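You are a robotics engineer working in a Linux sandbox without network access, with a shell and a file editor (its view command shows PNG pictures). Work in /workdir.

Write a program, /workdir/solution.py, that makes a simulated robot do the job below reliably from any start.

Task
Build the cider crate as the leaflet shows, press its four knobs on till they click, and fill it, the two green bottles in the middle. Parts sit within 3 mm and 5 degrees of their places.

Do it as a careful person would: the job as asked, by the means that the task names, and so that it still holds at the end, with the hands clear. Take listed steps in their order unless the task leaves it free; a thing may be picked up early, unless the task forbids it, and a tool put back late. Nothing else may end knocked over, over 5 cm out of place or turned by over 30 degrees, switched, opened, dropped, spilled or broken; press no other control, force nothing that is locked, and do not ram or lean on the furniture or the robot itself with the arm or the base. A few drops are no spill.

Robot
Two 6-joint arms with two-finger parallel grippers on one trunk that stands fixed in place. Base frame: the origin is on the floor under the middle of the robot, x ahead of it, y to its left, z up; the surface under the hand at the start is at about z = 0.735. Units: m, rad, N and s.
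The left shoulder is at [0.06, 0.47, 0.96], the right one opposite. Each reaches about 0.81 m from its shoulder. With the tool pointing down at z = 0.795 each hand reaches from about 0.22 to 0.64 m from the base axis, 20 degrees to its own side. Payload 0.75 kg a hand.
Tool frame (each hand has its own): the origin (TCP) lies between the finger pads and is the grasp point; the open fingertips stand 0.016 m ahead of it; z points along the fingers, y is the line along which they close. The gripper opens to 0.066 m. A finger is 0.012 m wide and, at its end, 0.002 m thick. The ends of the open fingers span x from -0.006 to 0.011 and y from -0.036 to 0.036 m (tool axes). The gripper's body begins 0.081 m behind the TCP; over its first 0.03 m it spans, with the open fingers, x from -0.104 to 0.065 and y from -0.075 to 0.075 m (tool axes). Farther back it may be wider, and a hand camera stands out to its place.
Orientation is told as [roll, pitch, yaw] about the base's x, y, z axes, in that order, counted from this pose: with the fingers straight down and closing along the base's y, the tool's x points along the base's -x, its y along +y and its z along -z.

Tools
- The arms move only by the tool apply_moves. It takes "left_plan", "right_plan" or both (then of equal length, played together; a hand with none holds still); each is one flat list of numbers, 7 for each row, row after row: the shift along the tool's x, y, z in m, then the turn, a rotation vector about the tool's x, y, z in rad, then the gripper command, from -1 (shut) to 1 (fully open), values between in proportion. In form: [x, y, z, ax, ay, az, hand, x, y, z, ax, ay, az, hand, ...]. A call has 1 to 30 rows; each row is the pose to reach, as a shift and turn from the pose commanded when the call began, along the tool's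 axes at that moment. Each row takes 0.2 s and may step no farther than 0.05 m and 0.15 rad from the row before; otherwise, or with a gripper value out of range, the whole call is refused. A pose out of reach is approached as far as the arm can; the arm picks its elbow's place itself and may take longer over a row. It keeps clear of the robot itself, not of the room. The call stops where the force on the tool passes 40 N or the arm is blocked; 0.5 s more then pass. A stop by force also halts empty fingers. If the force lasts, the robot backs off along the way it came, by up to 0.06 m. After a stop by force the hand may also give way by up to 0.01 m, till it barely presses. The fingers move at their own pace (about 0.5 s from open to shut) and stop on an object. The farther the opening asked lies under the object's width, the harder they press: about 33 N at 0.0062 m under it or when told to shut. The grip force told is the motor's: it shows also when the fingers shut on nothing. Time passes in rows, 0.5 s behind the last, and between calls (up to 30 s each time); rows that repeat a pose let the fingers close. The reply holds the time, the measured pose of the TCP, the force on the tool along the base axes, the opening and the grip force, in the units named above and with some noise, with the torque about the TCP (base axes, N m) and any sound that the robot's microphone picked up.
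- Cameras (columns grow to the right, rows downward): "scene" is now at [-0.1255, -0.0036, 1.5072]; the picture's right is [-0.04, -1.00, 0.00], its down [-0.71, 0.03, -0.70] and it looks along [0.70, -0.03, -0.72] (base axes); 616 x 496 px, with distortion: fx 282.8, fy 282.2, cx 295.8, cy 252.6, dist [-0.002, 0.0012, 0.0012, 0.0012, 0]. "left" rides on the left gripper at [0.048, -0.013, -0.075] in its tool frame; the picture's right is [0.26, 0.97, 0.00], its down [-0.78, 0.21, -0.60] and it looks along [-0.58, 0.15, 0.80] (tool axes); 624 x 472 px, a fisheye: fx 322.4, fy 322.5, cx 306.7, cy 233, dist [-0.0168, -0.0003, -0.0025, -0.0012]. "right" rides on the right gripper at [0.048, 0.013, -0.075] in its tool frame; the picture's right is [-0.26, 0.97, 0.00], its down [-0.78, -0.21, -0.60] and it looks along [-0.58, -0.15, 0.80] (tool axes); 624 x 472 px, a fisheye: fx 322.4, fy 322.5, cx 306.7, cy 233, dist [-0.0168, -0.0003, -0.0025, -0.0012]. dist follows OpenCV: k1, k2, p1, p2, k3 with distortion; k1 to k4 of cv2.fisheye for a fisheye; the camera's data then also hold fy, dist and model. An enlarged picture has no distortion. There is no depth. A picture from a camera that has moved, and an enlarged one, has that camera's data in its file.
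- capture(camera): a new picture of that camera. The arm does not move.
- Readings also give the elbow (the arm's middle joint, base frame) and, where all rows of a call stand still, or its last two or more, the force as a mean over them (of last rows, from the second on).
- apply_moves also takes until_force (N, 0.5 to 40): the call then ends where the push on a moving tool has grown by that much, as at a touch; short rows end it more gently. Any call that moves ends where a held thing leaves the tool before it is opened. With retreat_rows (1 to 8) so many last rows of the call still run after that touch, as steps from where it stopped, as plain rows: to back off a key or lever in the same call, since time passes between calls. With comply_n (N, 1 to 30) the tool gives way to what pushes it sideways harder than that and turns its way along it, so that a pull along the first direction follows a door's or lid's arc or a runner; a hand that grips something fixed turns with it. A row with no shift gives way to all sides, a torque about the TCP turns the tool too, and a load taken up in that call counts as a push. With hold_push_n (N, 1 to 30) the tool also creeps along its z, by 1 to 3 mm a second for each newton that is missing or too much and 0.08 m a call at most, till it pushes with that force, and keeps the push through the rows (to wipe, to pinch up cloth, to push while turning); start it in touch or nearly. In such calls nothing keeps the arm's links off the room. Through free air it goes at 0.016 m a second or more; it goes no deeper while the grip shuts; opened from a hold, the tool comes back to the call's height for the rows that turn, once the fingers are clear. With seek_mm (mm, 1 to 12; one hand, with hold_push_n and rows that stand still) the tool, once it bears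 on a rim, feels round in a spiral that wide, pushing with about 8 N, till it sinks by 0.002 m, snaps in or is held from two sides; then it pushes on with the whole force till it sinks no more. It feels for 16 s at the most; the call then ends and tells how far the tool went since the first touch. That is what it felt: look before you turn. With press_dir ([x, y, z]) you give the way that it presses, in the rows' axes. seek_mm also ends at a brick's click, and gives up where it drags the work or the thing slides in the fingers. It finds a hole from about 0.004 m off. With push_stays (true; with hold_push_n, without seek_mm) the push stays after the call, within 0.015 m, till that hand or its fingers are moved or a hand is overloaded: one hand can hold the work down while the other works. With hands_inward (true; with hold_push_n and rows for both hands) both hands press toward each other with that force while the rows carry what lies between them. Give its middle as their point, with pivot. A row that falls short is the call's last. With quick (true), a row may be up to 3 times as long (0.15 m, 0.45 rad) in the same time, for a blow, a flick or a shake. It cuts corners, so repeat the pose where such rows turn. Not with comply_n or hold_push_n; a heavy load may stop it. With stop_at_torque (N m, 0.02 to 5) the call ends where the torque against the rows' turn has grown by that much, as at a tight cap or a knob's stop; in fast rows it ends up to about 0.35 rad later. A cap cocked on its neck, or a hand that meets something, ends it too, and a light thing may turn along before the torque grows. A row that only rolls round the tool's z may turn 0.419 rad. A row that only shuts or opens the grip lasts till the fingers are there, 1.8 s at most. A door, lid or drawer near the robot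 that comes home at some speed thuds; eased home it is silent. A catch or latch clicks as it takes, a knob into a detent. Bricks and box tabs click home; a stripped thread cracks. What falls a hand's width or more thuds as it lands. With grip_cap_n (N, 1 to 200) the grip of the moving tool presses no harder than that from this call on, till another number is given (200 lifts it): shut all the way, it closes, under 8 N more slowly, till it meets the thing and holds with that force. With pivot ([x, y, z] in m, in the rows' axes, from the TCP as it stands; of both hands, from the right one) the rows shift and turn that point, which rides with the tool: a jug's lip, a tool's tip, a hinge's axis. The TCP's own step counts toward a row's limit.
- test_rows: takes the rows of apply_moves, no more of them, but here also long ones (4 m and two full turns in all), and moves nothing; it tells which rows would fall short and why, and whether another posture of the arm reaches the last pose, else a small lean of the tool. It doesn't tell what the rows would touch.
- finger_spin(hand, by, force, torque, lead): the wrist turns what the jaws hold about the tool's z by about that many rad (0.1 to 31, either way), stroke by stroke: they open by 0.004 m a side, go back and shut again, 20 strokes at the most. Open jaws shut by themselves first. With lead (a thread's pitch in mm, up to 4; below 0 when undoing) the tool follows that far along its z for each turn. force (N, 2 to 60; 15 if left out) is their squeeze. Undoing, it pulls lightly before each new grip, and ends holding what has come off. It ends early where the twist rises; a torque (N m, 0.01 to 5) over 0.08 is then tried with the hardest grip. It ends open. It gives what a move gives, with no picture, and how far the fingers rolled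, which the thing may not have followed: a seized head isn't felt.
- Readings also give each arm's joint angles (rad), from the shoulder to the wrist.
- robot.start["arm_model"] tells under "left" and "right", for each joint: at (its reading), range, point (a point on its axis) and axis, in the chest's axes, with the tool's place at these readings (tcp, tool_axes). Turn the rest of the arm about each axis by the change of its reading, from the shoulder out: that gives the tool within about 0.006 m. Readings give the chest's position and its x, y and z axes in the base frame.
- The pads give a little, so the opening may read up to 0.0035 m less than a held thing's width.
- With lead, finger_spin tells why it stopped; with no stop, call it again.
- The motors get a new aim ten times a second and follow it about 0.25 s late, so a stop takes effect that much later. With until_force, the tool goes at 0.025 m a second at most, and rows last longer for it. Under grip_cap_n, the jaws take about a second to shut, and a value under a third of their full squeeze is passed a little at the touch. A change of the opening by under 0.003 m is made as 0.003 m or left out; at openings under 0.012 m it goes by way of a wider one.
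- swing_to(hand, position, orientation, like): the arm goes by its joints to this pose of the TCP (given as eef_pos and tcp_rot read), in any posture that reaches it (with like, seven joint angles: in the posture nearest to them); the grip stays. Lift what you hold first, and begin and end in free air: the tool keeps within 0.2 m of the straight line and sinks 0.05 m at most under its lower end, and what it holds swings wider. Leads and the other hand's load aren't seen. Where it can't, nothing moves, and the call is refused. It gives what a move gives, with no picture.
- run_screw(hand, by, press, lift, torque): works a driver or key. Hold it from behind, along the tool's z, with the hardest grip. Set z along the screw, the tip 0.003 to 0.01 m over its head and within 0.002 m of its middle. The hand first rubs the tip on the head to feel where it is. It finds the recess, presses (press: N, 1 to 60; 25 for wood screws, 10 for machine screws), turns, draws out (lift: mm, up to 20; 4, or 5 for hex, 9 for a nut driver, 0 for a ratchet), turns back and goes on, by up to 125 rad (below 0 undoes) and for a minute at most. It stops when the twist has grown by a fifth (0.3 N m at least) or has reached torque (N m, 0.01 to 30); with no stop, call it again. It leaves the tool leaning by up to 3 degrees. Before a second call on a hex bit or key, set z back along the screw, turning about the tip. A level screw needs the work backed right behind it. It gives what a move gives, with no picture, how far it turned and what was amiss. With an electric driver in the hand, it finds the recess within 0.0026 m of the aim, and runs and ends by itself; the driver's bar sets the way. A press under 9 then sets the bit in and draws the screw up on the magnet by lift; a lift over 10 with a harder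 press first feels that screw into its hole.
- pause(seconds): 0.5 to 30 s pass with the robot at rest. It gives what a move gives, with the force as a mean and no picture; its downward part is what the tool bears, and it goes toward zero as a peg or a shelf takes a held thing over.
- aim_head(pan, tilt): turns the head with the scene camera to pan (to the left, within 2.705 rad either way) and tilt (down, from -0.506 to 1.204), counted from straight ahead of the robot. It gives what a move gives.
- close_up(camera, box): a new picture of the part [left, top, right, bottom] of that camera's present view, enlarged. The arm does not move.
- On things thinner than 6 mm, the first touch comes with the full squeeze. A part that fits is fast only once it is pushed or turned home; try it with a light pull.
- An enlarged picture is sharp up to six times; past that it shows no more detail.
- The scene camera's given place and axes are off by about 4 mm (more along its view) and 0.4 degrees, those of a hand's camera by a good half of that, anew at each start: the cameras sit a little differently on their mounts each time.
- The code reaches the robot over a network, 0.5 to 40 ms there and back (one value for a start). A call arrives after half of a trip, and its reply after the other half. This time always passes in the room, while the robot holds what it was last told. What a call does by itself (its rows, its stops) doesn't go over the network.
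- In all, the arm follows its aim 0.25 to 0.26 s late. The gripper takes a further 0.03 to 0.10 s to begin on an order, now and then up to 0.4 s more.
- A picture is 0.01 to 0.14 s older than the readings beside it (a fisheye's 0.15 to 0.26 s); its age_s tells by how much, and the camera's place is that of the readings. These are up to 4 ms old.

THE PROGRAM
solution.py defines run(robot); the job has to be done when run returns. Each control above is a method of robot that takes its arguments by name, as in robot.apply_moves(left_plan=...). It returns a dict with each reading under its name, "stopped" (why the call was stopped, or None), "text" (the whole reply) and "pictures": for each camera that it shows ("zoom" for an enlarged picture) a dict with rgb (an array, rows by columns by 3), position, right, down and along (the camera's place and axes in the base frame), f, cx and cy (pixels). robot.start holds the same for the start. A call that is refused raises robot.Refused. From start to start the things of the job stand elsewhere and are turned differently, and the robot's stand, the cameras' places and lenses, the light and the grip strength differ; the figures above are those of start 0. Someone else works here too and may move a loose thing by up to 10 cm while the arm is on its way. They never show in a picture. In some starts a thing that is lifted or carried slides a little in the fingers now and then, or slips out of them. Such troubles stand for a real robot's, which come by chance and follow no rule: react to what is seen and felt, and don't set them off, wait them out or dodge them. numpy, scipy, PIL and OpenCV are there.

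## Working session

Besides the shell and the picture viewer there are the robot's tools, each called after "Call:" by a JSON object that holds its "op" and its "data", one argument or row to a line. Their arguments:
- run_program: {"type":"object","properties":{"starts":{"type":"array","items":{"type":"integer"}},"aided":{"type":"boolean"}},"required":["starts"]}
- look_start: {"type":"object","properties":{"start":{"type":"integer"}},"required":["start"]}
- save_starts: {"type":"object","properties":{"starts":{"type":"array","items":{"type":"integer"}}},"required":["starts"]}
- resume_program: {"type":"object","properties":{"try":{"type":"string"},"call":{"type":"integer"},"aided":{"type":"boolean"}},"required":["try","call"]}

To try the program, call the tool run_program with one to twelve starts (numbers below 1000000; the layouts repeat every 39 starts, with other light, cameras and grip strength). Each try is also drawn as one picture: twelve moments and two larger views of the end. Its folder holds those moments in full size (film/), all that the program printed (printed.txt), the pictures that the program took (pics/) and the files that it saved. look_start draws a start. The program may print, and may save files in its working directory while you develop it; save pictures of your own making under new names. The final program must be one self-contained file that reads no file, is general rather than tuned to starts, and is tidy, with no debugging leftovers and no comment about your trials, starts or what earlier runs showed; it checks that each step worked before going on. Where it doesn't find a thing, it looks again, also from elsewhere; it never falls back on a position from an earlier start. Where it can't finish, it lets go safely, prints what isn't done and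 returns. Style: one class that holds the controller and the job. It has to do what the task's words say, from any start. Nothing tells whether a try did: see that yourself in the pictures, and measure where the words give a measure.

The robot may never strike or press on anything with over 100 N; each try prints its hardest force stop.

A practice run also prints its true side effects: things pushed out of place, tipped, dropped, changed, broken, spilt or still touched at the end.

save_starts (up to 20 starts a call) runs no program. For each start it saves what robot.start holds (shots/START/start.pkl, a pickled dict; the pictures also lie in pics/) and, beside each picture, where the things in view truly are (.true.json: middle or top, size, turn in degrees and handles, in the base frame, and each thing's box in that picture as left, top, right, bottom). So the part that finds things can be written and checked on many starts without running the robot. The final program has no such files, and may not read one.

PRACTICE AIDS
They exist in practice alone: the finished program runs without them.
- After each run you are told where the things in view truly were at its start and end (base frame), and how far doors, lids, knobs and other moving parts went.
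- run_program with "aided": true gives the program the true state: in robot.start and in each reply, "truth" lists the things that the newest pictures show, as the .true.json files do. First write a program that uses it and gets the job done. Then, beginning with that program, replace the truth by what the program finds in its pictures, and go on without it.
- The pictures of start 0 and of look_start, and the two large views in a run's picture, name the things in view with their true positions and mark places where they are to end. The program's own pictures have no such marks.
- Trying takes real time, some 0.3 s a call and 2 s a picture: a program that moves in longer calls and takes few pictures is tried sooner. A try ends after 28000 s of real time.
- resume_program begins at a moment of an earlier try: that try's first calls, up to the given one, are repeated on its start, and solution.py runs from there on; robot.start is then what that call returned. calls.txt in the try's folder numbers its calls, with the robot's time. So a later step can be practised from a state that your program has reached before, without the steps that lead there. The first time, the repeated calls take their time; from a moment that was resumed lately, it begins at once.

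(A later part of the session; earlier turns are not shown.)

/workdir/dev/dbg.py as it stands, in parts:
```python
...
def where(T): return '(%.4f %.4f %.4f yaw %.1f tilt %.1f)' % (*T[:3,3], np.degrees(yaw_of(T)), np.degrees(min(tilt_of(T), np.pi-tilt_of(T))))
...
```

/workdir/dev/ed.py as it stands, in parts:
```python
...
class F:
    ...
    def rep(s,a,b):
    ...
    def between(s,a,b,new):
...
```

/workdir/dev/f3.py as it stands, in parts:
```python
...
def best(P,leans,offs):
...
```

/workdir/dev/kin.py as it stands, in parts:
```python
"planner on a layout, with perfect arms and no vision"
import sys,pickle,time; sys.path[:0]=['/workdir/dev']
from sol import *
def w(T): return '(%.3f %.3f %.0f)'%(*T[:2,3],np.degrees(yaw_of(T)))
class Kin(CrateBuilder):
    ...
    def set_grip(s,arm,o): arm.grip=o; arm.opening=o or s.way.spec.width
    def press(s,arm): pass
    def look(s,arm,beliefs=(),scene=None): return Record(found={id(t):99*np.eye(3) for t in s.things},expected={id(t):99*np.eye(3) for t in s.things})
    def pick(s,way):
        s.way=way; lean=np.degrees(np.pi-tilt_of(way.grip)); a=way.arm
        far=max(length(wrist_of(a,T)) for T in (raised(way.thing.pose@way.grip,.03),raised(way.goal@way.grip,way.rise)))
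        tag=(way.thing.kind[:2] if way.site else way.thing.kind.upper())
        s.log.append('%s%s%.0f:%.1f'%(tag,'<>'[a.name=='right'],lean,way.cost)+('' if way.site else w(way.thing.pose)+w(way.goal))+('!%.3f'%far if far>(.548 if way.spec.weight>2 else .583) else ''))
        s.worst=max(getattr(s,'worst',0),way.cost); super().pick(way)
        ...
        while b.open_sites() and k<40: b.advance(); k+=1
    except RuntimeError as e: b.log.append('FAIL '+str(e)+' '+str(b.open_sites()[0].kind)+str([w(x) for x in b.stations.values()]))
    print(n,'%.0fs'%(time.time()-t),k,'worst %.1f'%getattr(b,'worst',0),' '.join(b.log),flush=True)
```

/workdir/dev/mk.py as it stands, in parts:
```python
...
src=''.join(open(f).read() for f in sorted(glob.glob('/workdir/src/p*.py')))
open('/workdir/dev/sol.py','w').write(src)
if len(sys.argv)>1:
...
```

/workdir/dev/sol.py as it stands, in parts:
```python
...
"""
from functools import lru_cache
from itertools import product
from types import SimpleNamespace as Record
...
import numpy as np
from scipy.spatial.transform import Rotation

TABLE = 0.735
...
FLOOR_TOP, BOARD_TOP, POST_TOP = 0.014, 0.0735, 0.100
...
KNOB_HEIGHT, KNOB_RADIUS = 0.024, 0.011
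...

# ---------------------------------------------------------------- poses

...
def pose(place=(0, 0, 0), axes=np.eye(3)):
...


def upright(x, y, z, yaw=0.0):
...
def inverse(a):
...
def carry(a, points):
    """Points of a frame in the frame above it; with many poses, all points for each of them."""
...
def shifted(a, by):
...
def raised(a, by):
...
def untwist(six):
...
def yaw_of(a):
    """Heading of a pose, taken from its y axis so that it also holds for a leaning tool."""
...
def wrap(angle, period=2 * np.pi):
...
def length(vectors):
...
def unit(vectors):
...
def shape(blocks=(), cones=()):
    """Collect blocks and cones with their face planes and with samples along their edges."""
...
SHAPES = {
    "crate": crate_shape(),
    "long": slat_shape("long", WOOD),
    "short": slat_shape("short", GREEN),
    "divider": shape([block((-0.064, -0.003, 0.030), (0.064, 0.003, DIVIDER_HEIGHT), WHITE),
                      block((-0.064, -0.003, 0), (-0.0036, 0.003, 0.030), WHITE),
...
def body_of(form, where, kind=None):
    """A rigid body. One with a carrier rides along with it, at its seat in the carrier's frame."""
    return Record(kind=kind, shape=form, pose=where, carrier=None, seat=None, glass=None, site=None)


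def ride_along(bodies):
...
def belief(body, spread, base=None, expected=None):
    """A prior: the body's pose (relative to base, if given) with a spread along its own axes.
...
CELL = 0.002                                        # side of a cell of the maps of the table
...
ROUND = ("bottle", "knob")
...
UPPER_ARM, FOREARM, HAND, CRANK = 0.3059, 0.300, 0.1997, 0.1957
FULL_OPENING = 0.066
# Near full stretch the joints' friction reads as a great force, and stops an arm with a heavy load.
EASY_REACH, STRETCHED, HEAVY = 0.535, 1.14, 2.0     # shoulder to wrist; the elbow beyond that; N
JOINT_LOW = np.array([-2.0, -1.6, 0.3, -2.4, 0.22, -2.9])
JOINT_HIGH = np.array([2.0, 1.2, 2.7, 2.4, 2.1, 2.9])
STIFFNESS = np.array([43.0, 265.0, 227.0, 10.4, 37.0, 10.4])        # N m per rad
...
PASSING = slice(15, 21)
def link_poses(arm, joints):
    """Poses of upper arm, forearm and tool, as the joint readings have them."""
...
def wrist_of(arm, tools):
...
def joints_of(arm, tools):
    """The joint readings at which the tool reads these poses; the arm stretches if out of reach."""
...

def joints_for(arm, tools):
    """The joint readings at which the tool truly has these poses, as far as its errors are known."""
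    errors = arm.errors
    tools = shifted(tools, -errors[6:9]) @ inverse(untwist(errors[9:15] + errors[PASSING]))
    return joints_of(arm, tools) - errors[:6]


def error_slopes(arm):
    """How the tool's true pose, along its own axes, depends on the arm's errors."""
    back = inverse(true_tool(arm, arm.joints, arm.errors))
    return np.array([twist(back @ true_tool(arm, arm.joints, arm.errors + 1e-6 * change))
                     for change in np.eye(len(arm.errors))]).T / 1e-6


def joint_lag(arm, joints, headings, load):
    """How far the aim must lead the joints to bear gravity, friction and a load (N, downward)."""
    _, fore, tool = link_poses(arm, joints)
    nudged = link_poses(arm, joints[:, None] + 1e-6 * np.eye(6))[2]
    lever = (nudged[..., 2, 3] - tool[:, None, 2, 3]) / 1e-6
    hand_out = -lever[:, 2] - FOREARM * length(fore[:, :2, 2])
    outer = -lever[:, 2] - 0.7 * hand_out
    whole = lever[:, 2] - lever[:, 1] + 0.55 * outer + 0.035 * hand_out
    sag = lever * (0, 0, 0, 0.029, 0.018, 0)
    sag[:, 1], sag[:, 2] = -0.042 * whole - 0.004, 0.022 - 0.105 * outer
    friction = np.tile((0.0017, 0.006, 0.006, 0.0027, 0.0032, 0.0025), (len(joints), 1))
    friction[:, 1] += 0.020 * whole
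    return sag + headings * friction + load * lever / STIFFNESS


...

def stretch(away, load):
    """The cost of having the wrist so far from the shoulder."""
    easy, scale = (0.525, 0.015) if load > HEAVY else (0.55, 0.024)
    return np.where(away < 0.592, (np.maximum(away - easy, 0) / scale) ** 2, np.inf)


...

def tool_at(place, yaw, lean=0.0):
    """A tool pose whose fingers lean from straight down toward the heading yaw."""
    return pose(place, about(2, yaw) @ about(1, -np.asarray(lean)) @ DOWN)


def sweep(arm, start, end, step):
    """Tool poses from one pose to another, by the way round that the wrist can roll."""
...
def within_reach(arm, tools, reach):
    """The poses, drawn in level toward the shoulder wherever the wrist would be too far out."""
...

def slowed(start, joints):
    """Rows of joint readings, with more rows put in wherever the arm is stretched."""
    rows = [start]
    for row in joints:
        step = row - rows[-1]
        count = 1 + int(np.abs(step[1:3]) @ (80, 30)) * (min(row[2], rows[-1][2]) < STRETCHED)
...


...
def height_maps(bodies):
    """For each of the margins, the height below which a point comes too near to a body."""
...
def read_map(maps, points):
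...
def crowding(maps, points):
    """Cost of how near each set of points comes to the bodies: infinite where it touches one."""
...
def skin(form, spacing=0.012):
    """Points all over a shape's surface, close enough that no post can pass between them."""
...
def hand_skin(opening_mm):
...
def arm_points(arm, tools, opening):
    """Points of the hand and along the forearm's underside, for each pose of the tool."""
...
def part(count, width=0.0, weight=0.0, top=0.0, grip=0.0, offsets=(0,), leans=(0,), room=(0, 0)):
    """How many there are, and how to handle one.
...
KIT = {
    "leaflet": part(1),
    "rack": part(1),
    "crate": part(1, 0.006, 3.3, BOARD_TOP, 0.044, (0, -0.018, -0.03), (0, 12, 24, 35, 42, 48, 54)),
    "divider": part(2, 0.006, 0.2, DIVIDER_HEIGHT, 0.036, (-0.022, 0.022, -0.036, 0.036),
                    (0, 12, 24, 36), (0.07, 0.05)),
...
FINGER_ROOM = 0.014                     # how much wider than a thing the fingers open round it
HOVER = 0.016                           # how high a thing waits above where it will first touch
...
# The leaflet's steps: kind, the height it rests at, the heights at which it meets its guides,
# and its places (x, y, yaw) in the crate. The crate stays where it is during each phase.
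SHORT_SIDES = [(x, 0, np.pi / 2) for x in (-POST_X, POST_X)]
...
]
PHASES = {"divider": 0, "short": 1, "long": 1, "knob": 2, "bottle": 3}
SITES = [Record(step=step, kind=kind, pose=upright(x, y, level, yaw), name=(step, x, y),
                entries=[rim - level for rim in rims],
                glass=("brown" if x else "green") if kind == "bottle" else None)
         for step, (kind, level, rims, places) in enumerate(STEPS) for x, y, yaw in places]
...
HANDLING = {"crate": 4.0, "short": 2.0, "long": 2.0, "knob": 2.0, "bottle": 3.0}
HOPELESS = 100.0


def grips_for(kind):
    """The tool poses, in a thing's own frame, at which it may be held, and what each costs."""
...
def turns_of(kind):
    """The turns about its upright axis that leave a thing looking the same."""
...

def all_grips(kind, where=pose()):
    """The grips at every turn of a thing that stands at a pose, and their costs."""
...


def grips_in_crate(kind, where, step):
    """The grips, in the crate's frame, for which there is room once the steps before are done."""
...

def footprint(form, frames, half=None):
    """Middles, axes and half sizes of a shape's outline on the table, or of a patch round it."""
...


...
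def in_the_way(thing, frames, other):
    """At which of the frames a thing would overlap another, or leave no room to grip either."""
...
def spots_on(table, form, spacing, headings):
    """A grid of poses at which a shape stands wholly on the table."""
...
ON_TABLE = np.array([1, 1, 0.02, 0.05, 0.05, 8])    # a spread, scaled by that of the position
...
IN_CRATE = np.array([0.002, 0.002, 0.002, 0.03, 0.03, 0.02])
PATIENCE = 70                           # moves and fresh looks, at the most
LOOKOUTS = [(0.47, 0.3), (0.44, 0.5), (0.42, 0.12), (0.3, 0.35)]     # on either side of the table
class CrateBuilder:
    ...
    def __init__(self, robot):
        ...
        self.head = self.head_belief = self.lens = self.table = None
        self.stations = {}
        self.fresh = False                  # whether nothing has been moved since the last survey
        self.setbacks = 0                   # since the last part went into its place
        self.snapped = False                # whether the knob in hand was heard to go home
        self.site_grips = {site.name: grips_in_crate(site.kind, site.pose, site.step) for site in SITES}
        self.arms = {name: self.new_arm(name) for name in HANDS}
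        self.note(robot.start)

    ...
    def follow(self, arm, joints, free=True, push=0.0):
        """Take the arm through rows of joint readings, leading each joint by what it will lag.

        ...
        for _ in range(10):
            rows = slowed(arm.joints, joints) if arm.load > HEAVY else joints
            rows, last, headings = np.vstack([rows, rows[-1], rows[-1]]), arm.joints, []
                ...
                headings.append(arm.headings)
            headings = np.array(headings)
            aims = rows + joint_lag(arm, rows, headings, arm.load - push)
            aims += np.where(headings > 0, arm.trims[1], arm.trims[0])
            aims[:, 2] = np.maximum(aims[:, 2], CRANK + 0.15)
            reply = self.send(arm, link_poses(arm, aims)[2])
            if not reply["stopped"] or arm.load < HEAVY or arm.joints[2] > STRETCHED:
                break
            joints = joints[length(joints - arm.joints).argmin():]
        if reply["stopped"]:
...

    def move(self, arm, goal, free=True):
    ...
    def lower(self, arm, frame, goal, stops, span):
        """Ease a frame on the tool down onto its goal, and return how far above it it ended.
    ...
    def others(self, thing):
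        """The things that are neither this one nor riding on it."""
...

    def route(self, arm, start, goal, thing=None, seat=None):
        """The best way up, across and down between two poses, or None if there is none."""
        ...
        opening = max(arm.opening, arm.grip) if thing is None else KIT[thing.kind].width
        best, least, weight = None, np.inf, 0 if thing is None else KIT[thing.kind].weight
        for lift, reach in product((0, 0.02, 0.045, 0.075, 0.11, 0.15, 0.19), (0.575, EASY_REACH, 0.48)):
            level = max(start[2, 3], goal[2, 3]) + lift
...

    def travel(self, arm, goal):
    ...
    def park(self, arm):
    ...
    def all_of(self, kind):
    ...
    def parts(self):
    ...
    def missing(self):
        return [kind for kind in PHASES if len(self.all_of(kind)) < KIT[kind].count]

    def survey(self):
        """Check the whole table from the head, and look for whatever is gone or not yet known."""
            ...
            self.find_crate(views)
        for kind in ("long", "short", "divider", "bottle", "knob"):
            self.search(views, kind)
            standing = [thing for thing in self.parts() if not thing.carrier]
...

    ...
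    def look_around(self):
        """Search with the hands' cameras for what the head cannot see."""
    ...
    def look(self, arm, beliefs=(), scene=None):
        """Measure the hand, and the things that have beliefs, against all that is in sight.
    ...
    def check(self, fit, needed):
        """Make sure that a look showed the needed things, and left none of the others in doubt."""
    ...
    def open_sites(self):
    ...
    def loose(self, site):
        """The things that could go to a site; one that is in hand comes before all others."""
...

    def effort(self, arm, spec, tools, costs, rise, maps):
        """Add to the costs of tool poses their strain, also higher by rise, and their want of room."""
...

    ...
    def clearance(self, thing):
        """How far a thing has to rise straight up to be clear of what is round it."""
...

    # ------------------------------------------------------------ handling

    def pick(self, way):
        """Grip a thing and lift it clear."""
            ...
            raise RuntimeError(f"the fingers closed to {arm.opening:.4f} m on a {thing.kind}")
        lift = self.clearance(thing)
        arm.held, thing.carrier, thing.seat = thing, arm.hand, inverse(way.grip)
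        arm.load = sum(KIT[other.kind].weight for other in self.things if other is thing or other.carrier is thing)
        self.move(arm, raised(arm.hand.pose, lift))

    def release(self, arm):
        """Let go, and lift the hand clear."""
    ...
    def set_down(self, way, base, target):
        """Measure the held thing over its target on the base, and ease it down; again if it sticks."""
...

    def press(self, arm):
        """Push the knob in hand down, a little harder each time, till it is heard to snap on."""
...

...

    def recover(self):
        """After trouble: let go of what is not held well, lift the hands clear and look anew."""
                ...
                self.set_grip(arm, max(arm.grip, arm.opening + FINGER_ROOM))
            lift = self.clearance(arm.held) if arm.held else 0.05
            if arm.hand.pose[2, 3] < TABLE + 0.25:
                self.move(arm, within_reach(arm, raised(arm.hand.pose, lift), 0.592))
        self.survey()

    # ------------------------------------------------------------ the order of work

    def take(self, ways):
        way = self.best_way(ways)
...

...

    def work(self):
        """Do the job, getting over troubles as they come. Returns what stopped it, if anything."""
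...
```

```bash
cd /workdir; python - <<'E'
import sys; sys.path.insert(0,'/workdir/dev')
from ed import *
f=F('src/p1_geometry.py')
f.rep('''from functools import lru_cache
''','''from copy import copy, deepcopy
from functools import lru_cache
''')
f.rep('''from scipy.spatial.transform import Rotation
''','''from scipy.optimize import linear_sum_assignment
from scipy.spatial.transform import Rotation
''')
f.rep('''    return Record(kind=kind, shape=form, pose=where, carrier=None, seat=None, glass=None, site=None)''',
'''    return Record(kind=kind, shape=form, pose=where, carrier=None, seat=None,
                  glass=None, site=None, moves=0, pressed=False)''')

f=F('src/p3_arms.py')
f.between('# Near full stretch','JOINT_LOW','''FARTHEST = 0.592                        # from shoulder to wrist
EASY_BURDEN, TOP_BURDEN = 10.0, 10.7    # N m; past the second the shoulder's motor cannot lift
''')
f.between('def stretch(away, load):','def tool_at','''def burden(arm, tools, load):
    """The moment on the shoulder, from the arm's own weight and from a load in N."""
    wrist = wrist_of(arm, tools)
    out = length(wrist[..., :2])
    bend = np.arccos(np.minimum(length(wrist) / (UPPER_ARM + FOREARM), 1))
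    elbow = UPPER_ARM * np.sin(np.arctan2(out, wrist[..., 2]) - bend)
    tip = out + HAND * (tools[..., :2, 2] * wrist[..., :2]).sum(-1) / out
    return 8.47 * elbow + 7.52 * out + (3.92 + load) * tip - 0.11


def stretch(arm, tools, load):
    """The cost of reaching so far with a load: 0 when easy, infinite when it is too much."""
    away, moment = length(wrist_of(arm, tools)), burden(arm, tools, load)
    cost = (np.maximum(away - 0.55, 0) / 0.024) ** 2 + (np.maximum(moment - EASY_BURDEN, 0) / 0.4) ** 2
    return np.where((away < FARTHEST) & (moment < TOP_BURDEN), cost, np.inf)


def strain(arm, tools, load):
    """How awkward tool poses are for an arm, by their reach and by the ends of the joints' ranges."""
    joints = joints_for(arm, tools)
    slack = np.minimum(joints - JOINT_LOW, JOINT_HIGH - joints)
    tight = np.clip(1 - slack / (0.3, 0.2, 0.3, 1.3, 0.35, 1.2), 0, None)
    return np.where(slack.min(-1) > 0, (tight ** 2).sum(-1) + stretch(arm, as_read(arm, tools), load), np.inf)


''')
f.between('def joints_for(arm, tools):','def error_slopes','''def as_read(arm, tools):
    """The poses that the tool reads when it truly has these, as far as the arm's errors are known."""
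    return link_poses(arm, joints_for(arm, tools))[2]


def joints_for(arm, tools):
    """The joint readings at which the tool truly has these poses, as far as its errors are known."""
    errors = arm.errors
    tools = shifted(tools, -errors[6:9]) @ inverse(untwist(errors[9:15] + errors[PASSING]))
    return joints_of(arm, tools) - errors[:6]


''')
f.between('def as_read','def joints_for','')
f.rep('''    return np.where(slack.min(-1) > 0, (tight ** 2).sum(-1) + stretch(arm, as_read(arm, tools), load), np.inf)''',
'''    too_straight = joints[..., 2] < CRANK + 0.4
    return np.where((slack.min(-1) < 0) | too_straight, np.inf, (tight ** 2).sum(-1) + stretch(arm, tools, load))''')
f.between('def slowed(start, joints):','# ------','''def within_strength(arm, tools, load):
    """The poses, drawn in level toward the shoulder wherever it could not lift the load."""
    too_much = burden(arm, tools, load) > TOP_BURDEN - 0.02
    for _ in range(3):
        excess = too_much * (burden(arm, tools, load) - TOP_BURDEN + 0.3) / 25
        tools = shifted(tools, -excess[..., None] * unit(wrist_of(arm, tools) * (1, 1, 0)))
    return tools


def slowed(arm, joints):
    """Rows of joint readings, with more put in wherever a burdened shoulder has to rise."""
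    rows = [arm.joints]
    for row in joints:
        step = row - rows[-1]
        spare = TOP_BURDEN + 0.2 - burden(arm, link_poses(arm, rows[-1])[2], arm.load)
        count = 1 + int(max(-step[1], 0) / max(0.02 * spare, 0.005))
        rows += [row - step * k / count for k in reversed(range(count))]
    return np.array(rows[1:])


''')
f.rep('''    friction[:, 1] += 0.020 * whole
''','''    friction[:, 1] += 0.020 * whole + 0.4 * abs(load * lever[:, 1]) / STIFFNESS[1] * (load > 0)
''')

f=F('src/p4_kit.py')
f.rep('''part(1, 0.006, 3.3, BOARD_TOP''','''part(1, 0.006, 2.8, BOARD_TOP''')
f.rep('''(x, y, yaw) in the crate. The crate stays where it is during each phase.''','''(x, y, yaw) in the crate.''')
f.rep('''PHASES = {"divider": 0, "short": 1, "long": 1, "knob": 2, "bottle": 3}
''','')
f.rep('''HOPELESS = 100.0
''','''HOPELESS = 100.0
HEAVY = 2.0                             # N
''')
f.between('def all_grips','def footprint','''def all_grips(kind):
    """The tool poses for every turn (rows) and grip (columns) of a thing, and the grips' costs."""
    grips, costs = grips_for(kind)
    return turns_of(kind)[:, None] @ grips, costs


def room_in_crate(kind, where, step):
    """For all grips on a thing in the crate, the cost of the hand's want of room at that step."""
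    frame = upright(0.5, 0, TABLE)
    built = [body_of(SHAPES[site.glass or site.kind], frame @ site.pose) for site in SITES if site.step < step]
    hand = hand_skin(round(1000 * (KIT[kind].width + FINGER_ROOM)))
    maps = height_maps([body_of(SHAPES["crate"], frame), *built])
    return crowding(maps, carry(frame @ where @ all_grips(kind)[0], hand))


def rough_effort(arm, kind, places, room, rise, tops=None):
    """The least cost of holding a thing above each of many places, by reach and by tall things."""
    grips, costs = all_grips(kind)
    usable = np.isfinite(costs + room) & np.ones(grips.shape[:2], bool)
    tools = raised(places, rise)[:, None] @ grips[usable]
    costs = (np.broadcast_to(costs + room, usable.shape)[usable] + stretch(arm, tools, KIT[kind].weight) +
             (np.maximum(0.34 - length(wrist_of(arm, tools)), 0) / 0.05) ** 2)
    if tops is not None:
        palms = carry(tools, [(-0.02, 0, -0.1)])[..., 0, :]
        low = (tops < palms[..., 2].min() - rise - 0.04).astype(np.uint8)
        costs[CELL * read_map(cv2.distanceTransform(low, cv2.DIST_L2, 5), palms) < 0.095] = np.inf
    return costs.min(-1, initial=HOPELESS)


''')

f=F('src/p5_job.py')
f.rep('''        self.stations = {}
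''','''        self.station = None                 # where the crate is to stand while it is built
''')
f.rep('''        self.site_grips = {site.name: grips_in_crate(site.kind, site.pose, site.step) for site in SITES}
''','''        self.room = {site.name: room_in_crate(site.kind, site.pose, site.step) for site in SITES}
''')
f.rep('''slowed(arm.joints, joints) if''','''slowed(arm, joints) if''')
f.rep('''            headings = np.array(headings)
''','''            headings = np.array(headings)
            if push:
                headings = np.sign(np.round(joint_lag(arm, rows, 0, -push) - joint_lag(arm, rows, 0, 0), 3))
''')
f.rep('''            if not reply["stopped"] or arm.load < HEAVY or arm.joints[2] > STRETCHED:
                break
''','''            if not reply["stopped"] or arm.load < HEAVY or burden(arm, arm.reading, arm.load) < EASY_BURDEN:
                break
''')
f.rep('''        best, least, weight = None, np.inf, 0 if thing is None else KIT[thing.kind].weight
        for lift, reach in product((0, 0.02, 0.045, 0.075, 0.11, 0.15, 0.19), (0.575, EASY_REACH, 0.48)):''',
'''        best, least, weight = None, np.inf, 0 if thing is None else self.weight(thing)
        for lift, reach in product((0, 0.02, 0.045, 0.075, 0.11, 0.15, 0.19), (0.575, 0.53, 0.48)):''')
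f.rep('''    def route(self''','''    def weight(self, thing):
        return sum(KIT[other.kind].weight for other in self.things if other is thing or other.carrier is thing)

    def route(self''')
f.rep('''        return [kind for kind in PHASES if len''','''        return [kind for kind in LOOSE if len''')
f.rep('''        for kind in ("long", "short", "divider", "bottle", "knob"):
''','''        for kind in LOOSE:
''')
f.rep('''PATIENCE =''','''LOOSE = ("long", "short", "divider", "bottle", "knob")      # in the order in which they are sought
PATIENCE =''')
f.between('    def effort(self','    # ------------------------------------------------------------ handling','''    def next_sites(self):
        """The sites of the step in hand; for knobs and bottles only the one farthest from them."""
        sites = self.open_sites()
        sites = [site for site in sites if site.step == sites[0].step]
        if sites[0].kind not in ROUND:
            return sites
        stock = np.mean([thing.pose[:3, 3] for site in sites for thing in self.loose(site)], 0)
        shoulder = min((arm.shoulder for arm in self.arms.values()), key=lambda point: length(point - stock))
        return [max(sites, key=lambda site: length((self.crate.pose @ site.pose)[:3, 3] - shoulder))]

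    def effort(self, arm, spec, tools, costs, load, rise, maps):
        """Add to the costs of tool poses their strain, also higher by rise, and their want of room.

        Poses that are sure to cost more than the best may be passed over, and count as impossible.
        """
        costs = np.broadcast_to(costs, tools.shape[:-2]) + stretch(arm, tools, load) * 0.0
        order = np.flatnonzero(np.isfinite(costs))
        poses, result = tools.reshape(-1, 4, 4)[order], np.full(costs.shape, np.inf)
        costs = costs.flat[order] + np.maximum(*[strain(arm, raised(poses, height), load) for height in (0, rise)])
        ranks = np.argsort(costs)[:np.isfinite(costs).sum()]
        for chunk in np.array_split(ranks, 1 + len(ranks) // 180):
            if len(chunk) and costs[chunk[0]] < result.min():
                points = arm_points(arm, poses[chunk], spec.width + FINGER_ROOM)
                result.flat[order[chunk]] = costs[chunk] + crowding(maps, points)
        return result

    def plan(self, thing, goals, rise, penalties=0.0):
        """The ways to bring a thing to one of the goals in a single go; if it is held, in that grip."""
        spec, turns, load = KIT[thing.kind], turns_of(thing.kind), self.weight(thing)
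        maps = height_maps(self.others(thing))
        near = height_maps(self.things) if thing is self.crate else maps
        ends = (goals[:, None] @ turns).reshape(-1, 4, 4)
        penalties = np.repeat(np.broadcast_to(penalties, len(goals)), len(turns))
        clear, ways = spec.top - spec.grip + 0.03, []
        for arm in self.arms.values():
            if arm.held is thing:
                grips, costs = inverse(thing.seat)[None], np.zeros(1)
            elif thing.carrier:
                continue
            else:
                grips, costs = all_grips(thing.kind)
                tools = thing.pose @ grips
                costs = costs + np.maximum(burden(arm, tools, load) - EASY_BURDEN, 0) * 3
                costs = self.effort(arm, spec, tools, costs, 0.0, clear, near)
                grips, costs = grips[costs.argmin(0), np.arange(grips.shape[1])], costs.min(0)
            grips, costs = grips[np.isfinite(costs)], costs[np.isfinite(costs)]
            totals = self.effort(arm, spec, ends @ grips[:, None], costs[:, None] + penalties, load, max(rise, clear), maps)
            ways += [Record(arm=arm, thing=thing, spec=spec, grip=grip, site=None, goal=ends[total.argmin()],
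                            rise=rise, choice=total.argmin() // len(turns), cost=total.min())
                     for grip, total in zip(grips, totals) if np.isfinite(total.min())]
        return ways

    def lift_off(self, arm, thing, tool):
        """The two poses by which a hand gets a thing clear of what is round it, or None.

        Where the shoulder is too weak to lift it, the thing is first slid nearer on the table.
        """
        nearer = within_strength(arm, tool, self.weight(thing))
        slide = (nearer - tool)[:3, 3]
        points = carry(thing.pose, skin(thing.shape)) + np.linspace(0, 1, 5)[:, None, None] * slide
        tops = read_map(height_maps(self.others(thing))[1], points) - points[..., 2]
        if length(slide) and tops[1:].max() > 0.003:
            return None
        return raised(nearer, 0.004 * bool(length(slide))), raised(nearer, max(0.025, tops.max() + HOVER))

    def best_way(self, ways):
        """The cheapest of the ways for which the arm has routes, or None.

        After setbacks chance has a say as well, so that a way that fails is not tried for ever.
        """
        luck = np.random.default_rng(self.setbacks).random(len(ways)) * max(self.setbacks - 1, 0)
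        for index in np.argsort([way.cost for way in ways] + luck)[:12]:
            way = ways[index]
            arm, start = way.arm, way.thing.pose @ way.grip
            lifted = [start] if arm.held else self.lift_off(arm, way.thing, start)
            if lifted is None:
                continue
            legs = [(lifted[-1], raised(way.goal @ way.grip, max(way.rise, 0.025)), way.thing, inverse(way.grip))]
            legs += [(arm.hand.pose, raised(start, way.spec.top - way.spec.grip + 0.03))] * (not arm.held)
            if all(self.route(arm, *leg) is not None for leg in legs):
                return way
        return None

    def ways_in(self, sites):
        """Ways to bring a loose thing straight to one of the sites, which are all alike."""
        goals = self.crate.pose @ np.array([site.pose for site in sites])
        ways = [way for thing in self.loose(sites[0])
                for way in self.plan(thing, goals, sites[0].entries[0] + HOVER)]
        for way in ways:
            way.site = sites[way.choice]
        return ways

    def onward(self, places, sites):
        """The cost of bringing a thing from each of the places (rows) to each of the sites."""
        frame = self.crate.pose if self.at_station() else self.station
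        (grips, costs), load, totals = all_grips(sites[0].kind), KIT[sites[0].kind].weight, []
        for arm in self.arms.values():
            give = np.array([(self.room[site.name] + strain(arm, raised(frame @ site.pose, site.entries[0] + HOVER) @ grips, load)).min(0)
                             for site in sites])
            useful = np.isfinite(give).any(0)
            take = strain(arm, places[:, None, None] @ grips[:, useful], load).min(1) + costs[useful]
            totals.append((take[:, None] + give[:, useful]).min(-1, initial=HOPELESS))
        return np.min(totals, 0)

    def ways_aside(self, thing, sites=()):
        """Ways to a free spot, from which the thing can go on with ease to one of the sites.

        Without sites, it is put where it best fills the gap that the rest of its kind leave.
        """
        spots = spots_on(self.table, thing.shape, 0.025, 1 if thing.kind in ROUND else 6)
        in_place = self.things + [body_of(SHAPES["crate"], self.station, "crate")]
        spots = spots[~np.any([in_the_way(thing, spots, other) for other in in_place], 0)]
        costs = HANDLING[thing.kind] * (1 + thing.moves) + 2 * length(spots[:, :2, 3] - thing.pose[:2, 3])
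        later = [site for site in self.open_sites() if (site.kind, site.glass) == (thing.kind, thing.glass)]
        if sites:
            costs += self.onward(spots, sites).min(1)
        elif later:
            rest = [other.pose for other in self.loose(later[0]) if other is not thing]
            table = self.onward(np.reshape(rest, (-1, 4, 4)), later).clip(0, 8)
            tables = [np.delete(table, column, 1) for column in range(len(later))]
            left = np.array([table[linear_sum_assignment(table)].sum() for table in tables])
            costs += (self.onward(spots, later).clip(0, 10) + left - left.min()).min(1)
        return self.plan(thing, spots[costs < HOPELESS], HOVER, costs[costs < HOPELESS])

    def at_station(self):
        return not self.crate.carrier and alike(self.crate.pose, self.station, 0.015)

    def next_way(self):
        """The next single move that the job needs, or None if none can be found."""
        held = [arm.held for arm in self.arms.values() if arm.held]
        if self.at_station():
            sites = self.next_sites()
            ways = self.ways_in(sites)
            if sites[0].kind in HANDLING and min([way.cost for way in ways], default=np.inf) > 4:
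                ways += [way for thing in self.loose(sites[0]) for way in self.ways_aside(thing, sites)]
        else:
            blocking = [other for other in self.others(self.crate)
                        if other.kind in HANDLING and in_the_way(self.crate, self.station, other)]
            ways = ([way for thing in blocking for way in self.ways_aside(thing)] if blocking else
                    self.plan(self.crate, self.station[None], HOVER))
        if not held:
            return self.best_way(ways)
        hopeful = self.setbacks < 2 or held[0].kind not in HANDLING
        way = hopeful and self.best_way([way for way in ways if way.thing is held[0]])
        return way or held[0].kind in HANDLING and self.best_way(self.ways_aside(held[0]))

    def rehearse(self, station, limit):
        """What the rest of the job costs with the crate at a station, played through in a copy of the model."""
        model, total = copy(self), 0.0
        model.things, model.crate, model.arms = deepcopy((self.things, self.crate, self.arms))
        model.station, model.setbacks = station, 0
        while model.open_sites():
            way = total < limit and model.next_way()
            if not way:
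                return total + HOPELESS * len(model.open_sites())
            total += way.cost + (way.thing is model.crate) * self.crate_handling()
            way.arm.held, way.thing.carrier, way.thing.pose = None, None, way.goal
            model.arrived(way)
        return total

    def crate_handling(self):
        return HANDLING["crate"] * (self.weight(self.crate) / KIT["crate"].weight) ** 3

    def rough_costs(self, frames):
        """A quick guess at the cost of the rest of the job for each crate pose, the first being its own."""
        tops, arms = height_maps(self.others(self.crate))[0], self.arms.values()
        room = room_in_crate("crate", pose(), self.open_sites()[0].step)
        reachable = [np.isfinite(self.plan(self.crate, self.crate.pose[None], 0.0) and 0.0)]
        lifting = np.array([rough_effort(arm, "crate", frames, room, 0.06, tops) for arm in arms])
        costs = ((lifting + lifting[:, :1].clip(0, 12)).min(0) + self.crate_handling() +
                 2 * length(frames[:, :2, 3] - self.crate.pose[:2, 3]) +
                 sum(in_the_way(self.crate, frames, other) * 1.5 * HANDLING.get(other.kind, HOPELESS)
                     for other in self.others(self.crate)))
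        costs[0] = HOPELESS * bool(self.crate.carrier)
        for site in self.open_sites():
            stock = np.reshape([thing.pose for thing in self.loose(site)], (-1, 4, 4))
            open_ = costs < HOPELESS
            costs[open_] += np.min([
                rough_effort(arm, site.kind, frames[open_] @ site.pose, self.room[site.name], site.entries[0] + HOVER, tops) +
                np.mean(rough_effort(arm, site.kind, stock, 0.0, 0.0) > 4) * 1.5 * HANDLING.get(site.kind, HOPELESS)
                for arm in arms], 0)
        return costs

    def choose_station(self):
        """Rehearse the job at the most promising places for the crate, and settle on the best."""
        frames = np.concatenate([self.crate.pose[None], spots_on(self.table, self.crate.shape, 0.018, 12)])
        tried, least = [], np.inf
        for frame in frames[np.argsort(self.rough_costs(frames))]:
            if len(tried) >= (4 if least < HOPELESS else 12):
                break
            if not any(alike(frame, other, 0.03) for other in tried):
                tried.append(frame)
                total = self.rehearse(frame, min(least, HOPELESS))
                if total < least:
                    least, self.station = total, frame

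''')
f.rep('''        reachable = [np.isfinite(self.plan(self.crate, self.crate.pose[None], 0.0) and 0.0)]
''','')
f.rep('''        costs = np.broadcast_to(costs, tools.shape[:-2]) + stretch(arm, tools, load) * 0.0
        order = np.flatnonzero(np.isfinite(costs))
''','''        costs = np.broadcast_to(costs, tools.shape[:-2])
        order = np.flatnonzero(np.isfinite(costs + stretch(arm, tools, load)))
''')
f.rep('''        lift = self.clearance(thing)
        arm.held, thing.carrier, thing.seat = thing, arm.hand, inverse(way.grip)
        arm.load = sum(KIT[other.kind].weight for other in self.things if other is thing or other.carrier is thing)
        self.move(arm, raised(arm.hand.pose, lift))
''','''        arm.held, arm.load, thing.carrier, thing.seat = thing, self.weight(thing), arm.hand, inverse(way.grip)
        self.lift(arm)

    def lift(self, arm):
        """Get the held thing clear of what is round it."""
        poses = self.lift_off(arm, arm.held, arm.hand.pose)
        if poses is None:
            raise RuntimeError(f"a {arm.held.kind} is too far off to be lifted")
        path = np.concatenate([sweep(arm, a, b, 0.012) for a, b in zip((arm.hand.pose, *poses), poses)])
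        self.follow(arm, joints_for(arm, within_reach(arm, path, FARTHEST + 0.004)))
''')
f.between('    def press(self, arm):','    def recover','''    def press(self, knob):
        """Set the shut fingertips on a knob, and push a little harder each time till it snaps on."""
        tips, spec, options = pose((0.006, 0, 0.016)), KIT["knob"], []
        grips, costs = all_grips("knob")
        top = raised(knob.pose, KNOB_HEIGHT)
        tools = pose(top[:3, 3], grips[..., :3, :3]) @ inverse(tips)
        luck = np.random.default_rng(self.setbacks).random(tools.shape[:2]) * self.setbacks
        for arm in self.arms.values():
            turning = length((tools - arm.hand.pose)[..., :3, :].reshape(*luck.shape, -1))
            totals = self.effort(arm, spec, tools, 2 * costs + 0.5 * turning + luck, 0.0, 0.03, height_maps(self.others(knob)))
            options.append((totals.min(), arm, tools.reshape(-1, 4, 4)[totals.argmin()]))
        cost, arm, tool = min(options, key=lambda option: option[0])
        if not np.isfinite(cost):
            raise RuntimeError("a knob cannot be reached")
        self.park(self.other(arm))
        arm.grip = spec.width + FINGER_ROOM
        self.travel(arm, raised(tool, 0.022))
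        beliefs = [belief(self.crate, 0.002 * ON_TABLE)]
        self.check(self.look(arm, beliefs, carry(self.crate.pose, self.crate.shape.points)), [self.crate])
        goal = pose(raised(knob.pose, KNOB_HEIGHT)[:3, 3], tool[:3, :3])
        arm.grip, self.snapped = 0.0, False
        self.lower(arm, tips, goal, [(0.011, 0.003), (0.006, 0.0015), (0.0, None)], 0.01)
        joints = arm.joints
        for push in (8, 13, 18, 22, 26, 30, 34, 38):
            if self.snapped or length((arm.hand.pose @ tips - goal)[:3, 3]) > 0.009:
                break
            self.follow(arm, [joints], free=False, push=push)
        knob.pressed = self.snapped
        self.follow(arm, [joints], free=False)
        self.move(arm, raised(arm.hand.pose, 0.025))
        if not knob.pressed:
            raise RuntimeError("a knob does not click")
        self.setbacks = 0

    def arrived(self, way):
        """Enter in the model that a thing has come to the end of its way."""
        thing = way.thing
        thing.moves += 1
        if way.site:
            thing.carrier, thing.site = self.crate, way.site.name
            thing.seat = inverse(self.crate.pose) @ thing.pose
        ride_along(self.things)

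    def transfer(self, way):
        """Take a thing to its place in the crate, or to a spot on the table."""
        arm, thing, site = way.arm, way.thing, way.site
        base = self.crate if site else body_of(None, pose())
        target = inverse(base.pose) @ way.goal
        self.park(self.other(arm))
        if not arm.held:
            self.pick(way)
        self.travel(arm, raised(way.goal, max(way.rise, 0.025)) @ inverse(thing.seat))
        self.snapped = False
        self.set_down(way, base, target)
        thing.pose, thing.pressed = base.pose @ target, self.snapped
        self.release(arm)
        self.fresh = False
        beliefs = [belief(thing, IN_CRATE, base), belief(base, 0.002 * ON_TABLE)] if site else [belief(thing, 0.003 * ON_TABLE)]
        fit = self.look(arm, beliefs, np.concatenate([carry(part.pose, part.shape.points) for part in self.parts()]))
        if site:
            self.setbacks = 0
            if site.kind != "bottle":
                thing.pose = base.pose @ target
        self.arrived(way)
        self.check(fit, [])

''')
f.rep('''            lift = self.clearance(arm.held) if arm.held else 0.05
            if arm.hand.pose[2, 3] < TABLE + 0.25:
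                self.move(arm, within_reach(arm, raised(arm.hand.pose, lift), 0.592))
        self.survey()
''','''            if arm.held:
                self.lift(arm)
            elif arm.hand.pose[2, 3] < TABLE + 0.25:
                self.move(arm, within_reach(arm, raised(arm.hand.pose, 0.05), FARTHEST))
        self.survey()
        self.station = None
''')
f.between('    def take(self, ways):','    def work(self):','''    def unpressed(self):
        return [knob for knob in self.all_of("knob") if knob.site and not knob.pressed]

    def advance(self):
        """Do the next single thing that the job needs."""
        self.look_around()
        if self.unpressed():
            self.press(self.unpressed()[0])
            return
        if self.station is None:
            self.choose_station()
        way = self.next_way()
        if not way:
            raise RuntimeError(f"there is no way to bring a {self.open_sites()[0].kind} to its place")
        self.transfer(way)

''')
f=F('src/p4_kit.py')
f.rep('''def footprint(''','''def alike(a, b, distance):
    """Whether two poses of the crate are much the same, either way round."""
    return length((a - b)[:3, 3]) < distance and abs(wrap(yaw_of(a) - yaw_of(b), np.pi)) < 9 * distance


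def footprint(''')
f=F('dev/kin.py')
f.rep("    def press(s,arm): pass\n","    def press(s,knob): knob.pressed=True\n    def rehearse(s,st,lim):\n        t=time.time(); r=super().rehearse(st,lim); s.log.append('{%s=%.0f %.0fs}'%(w(st),r,time.time()-t)); return r\n")
f.rep("('!%.3f'%far if far>(.548 if way.spec.weight>2 else .583) else '')","('!%.3f'%far if far>.583 else '')+('~slide' if burden(a,way.thing.pose@way.grip,s.weight(way.thing))>TOP_BURDEN else '')")
f.rep("+str([w(x) for x in b.stations.values()])","")
f.rep("k<40","k<45")
E
python dev/mk.py; OMP_NUM_THREADS=1 python -m cProfile -o /tmp/prof dev/kin.py 2 | cut -c1-900; python -c "
import pstats; pstats.Stats('/tmp/prof').sort_stats('cumtime').print_stats(28)" | grep sol.py | awk '{print $1,$2,$4,$6}' | sed 's#/workdir/dev/sol.py##'
```

```text
2 61s 27 worst 3.5 {(0.366 -0.034 0)=28 11s} {(0.366 -0.070 0)=428 10s} {(0.366 0.002 0)=529 10s} {(0.348 -0.016 75)=929 8s} LONG>0:3.5(0.304 -0.001 -90)(0.465 -0.525 180) LONG>0:3.3(0.348 -0.012 -89)(0.365 -0.625 180) CRATE>35:1.9(0.492 -0.041 -91)(0.366 -0.034 180) di>12:0.5 di>0:0.6 sh<20:1.1 sh<30:2.1 lo>0:0.1 lo<0:0.1 sh<0:0.5 sh<40:2.1 lo>0:0.0 lo<0:0.1 kn>34:1.2 kn>12:0.8 kn>0:0.8 kn>24:1.3 bo>30:0.6 bo>20:0.2 bo>20:0.2 bo>30:0.4 bo>10:0.0 bo>38:2.3
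27 0.001 59.519 :1772(advance)
100 0.016 49.122 :1558(next_way)
1 0.003 40.506 :1613(choose_station)
4 0.005 38.264 :1577(rehearse)
252 0.817 31.017 :1195(route)
623 10.332 30.473 :859(height_maps)
100 0.031 30.206 :1496(best_way)
300 0.351 24.874 :1510(<genexpr>)
221 0.173 16.393 :1457(plan)
85 0.377 13.391 :1514(ways_in)
2099 1.665 10.973 :878(crowding)
23 0.003 8.119 :1727(transfer)
2283 6.459 7.047 :873(read_map)
52 0.098 6.663 :1221(travel)
123 0.251 6.473 :1483(lift_off)
18 0.039 4.831 :1535(ways_aside)
884 0.089 4.717 :1441(effort)
23 0.002 3.772 :1628(pick)
7372 0.265 3.612 :780(strain)
15945 0.713 3.586 :794(sweep)
```

```bash
cd /workdir; ls; ls src dev; wc -l src/*.py
```

```text
dev
lay
mont.py
pics
runs
shots
solution.py
src
start0
sv
v
dev:
__pycache__
b1.py
base.py
c1.py
dbg.py
e1.py
e2.py
e3.py
e4.py
ed.py
f1.py
f2.py
f3.py
k2.py
kin.py
lay.py
lg
m1.py
m2.py
m3.py
mk.py
mklay.py
old_p4.py
plot.py
sol.py
src_bak_1
t1.py
t2.py
t3.py
t4.py
t5.py
t6.py
t7.py
t8.py
t9.py
tq.py
u1.py
u2.py
u3.py
u4.py
u5.py
u6.py
viz.py
x1.py
x2.py
x3.py
x4.py
x5.py
x6.py

src:
p1_geometry.py
p2_finding.py
p3_arms.py
p4_kit.py
p5_job.py
  553 src/p1_geometry.py
  106 src/p2_finding.py
  245 src/p3_arms.py
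  133 src/p4_kit.py
  770 src/p5_job.py
 1807 total
```

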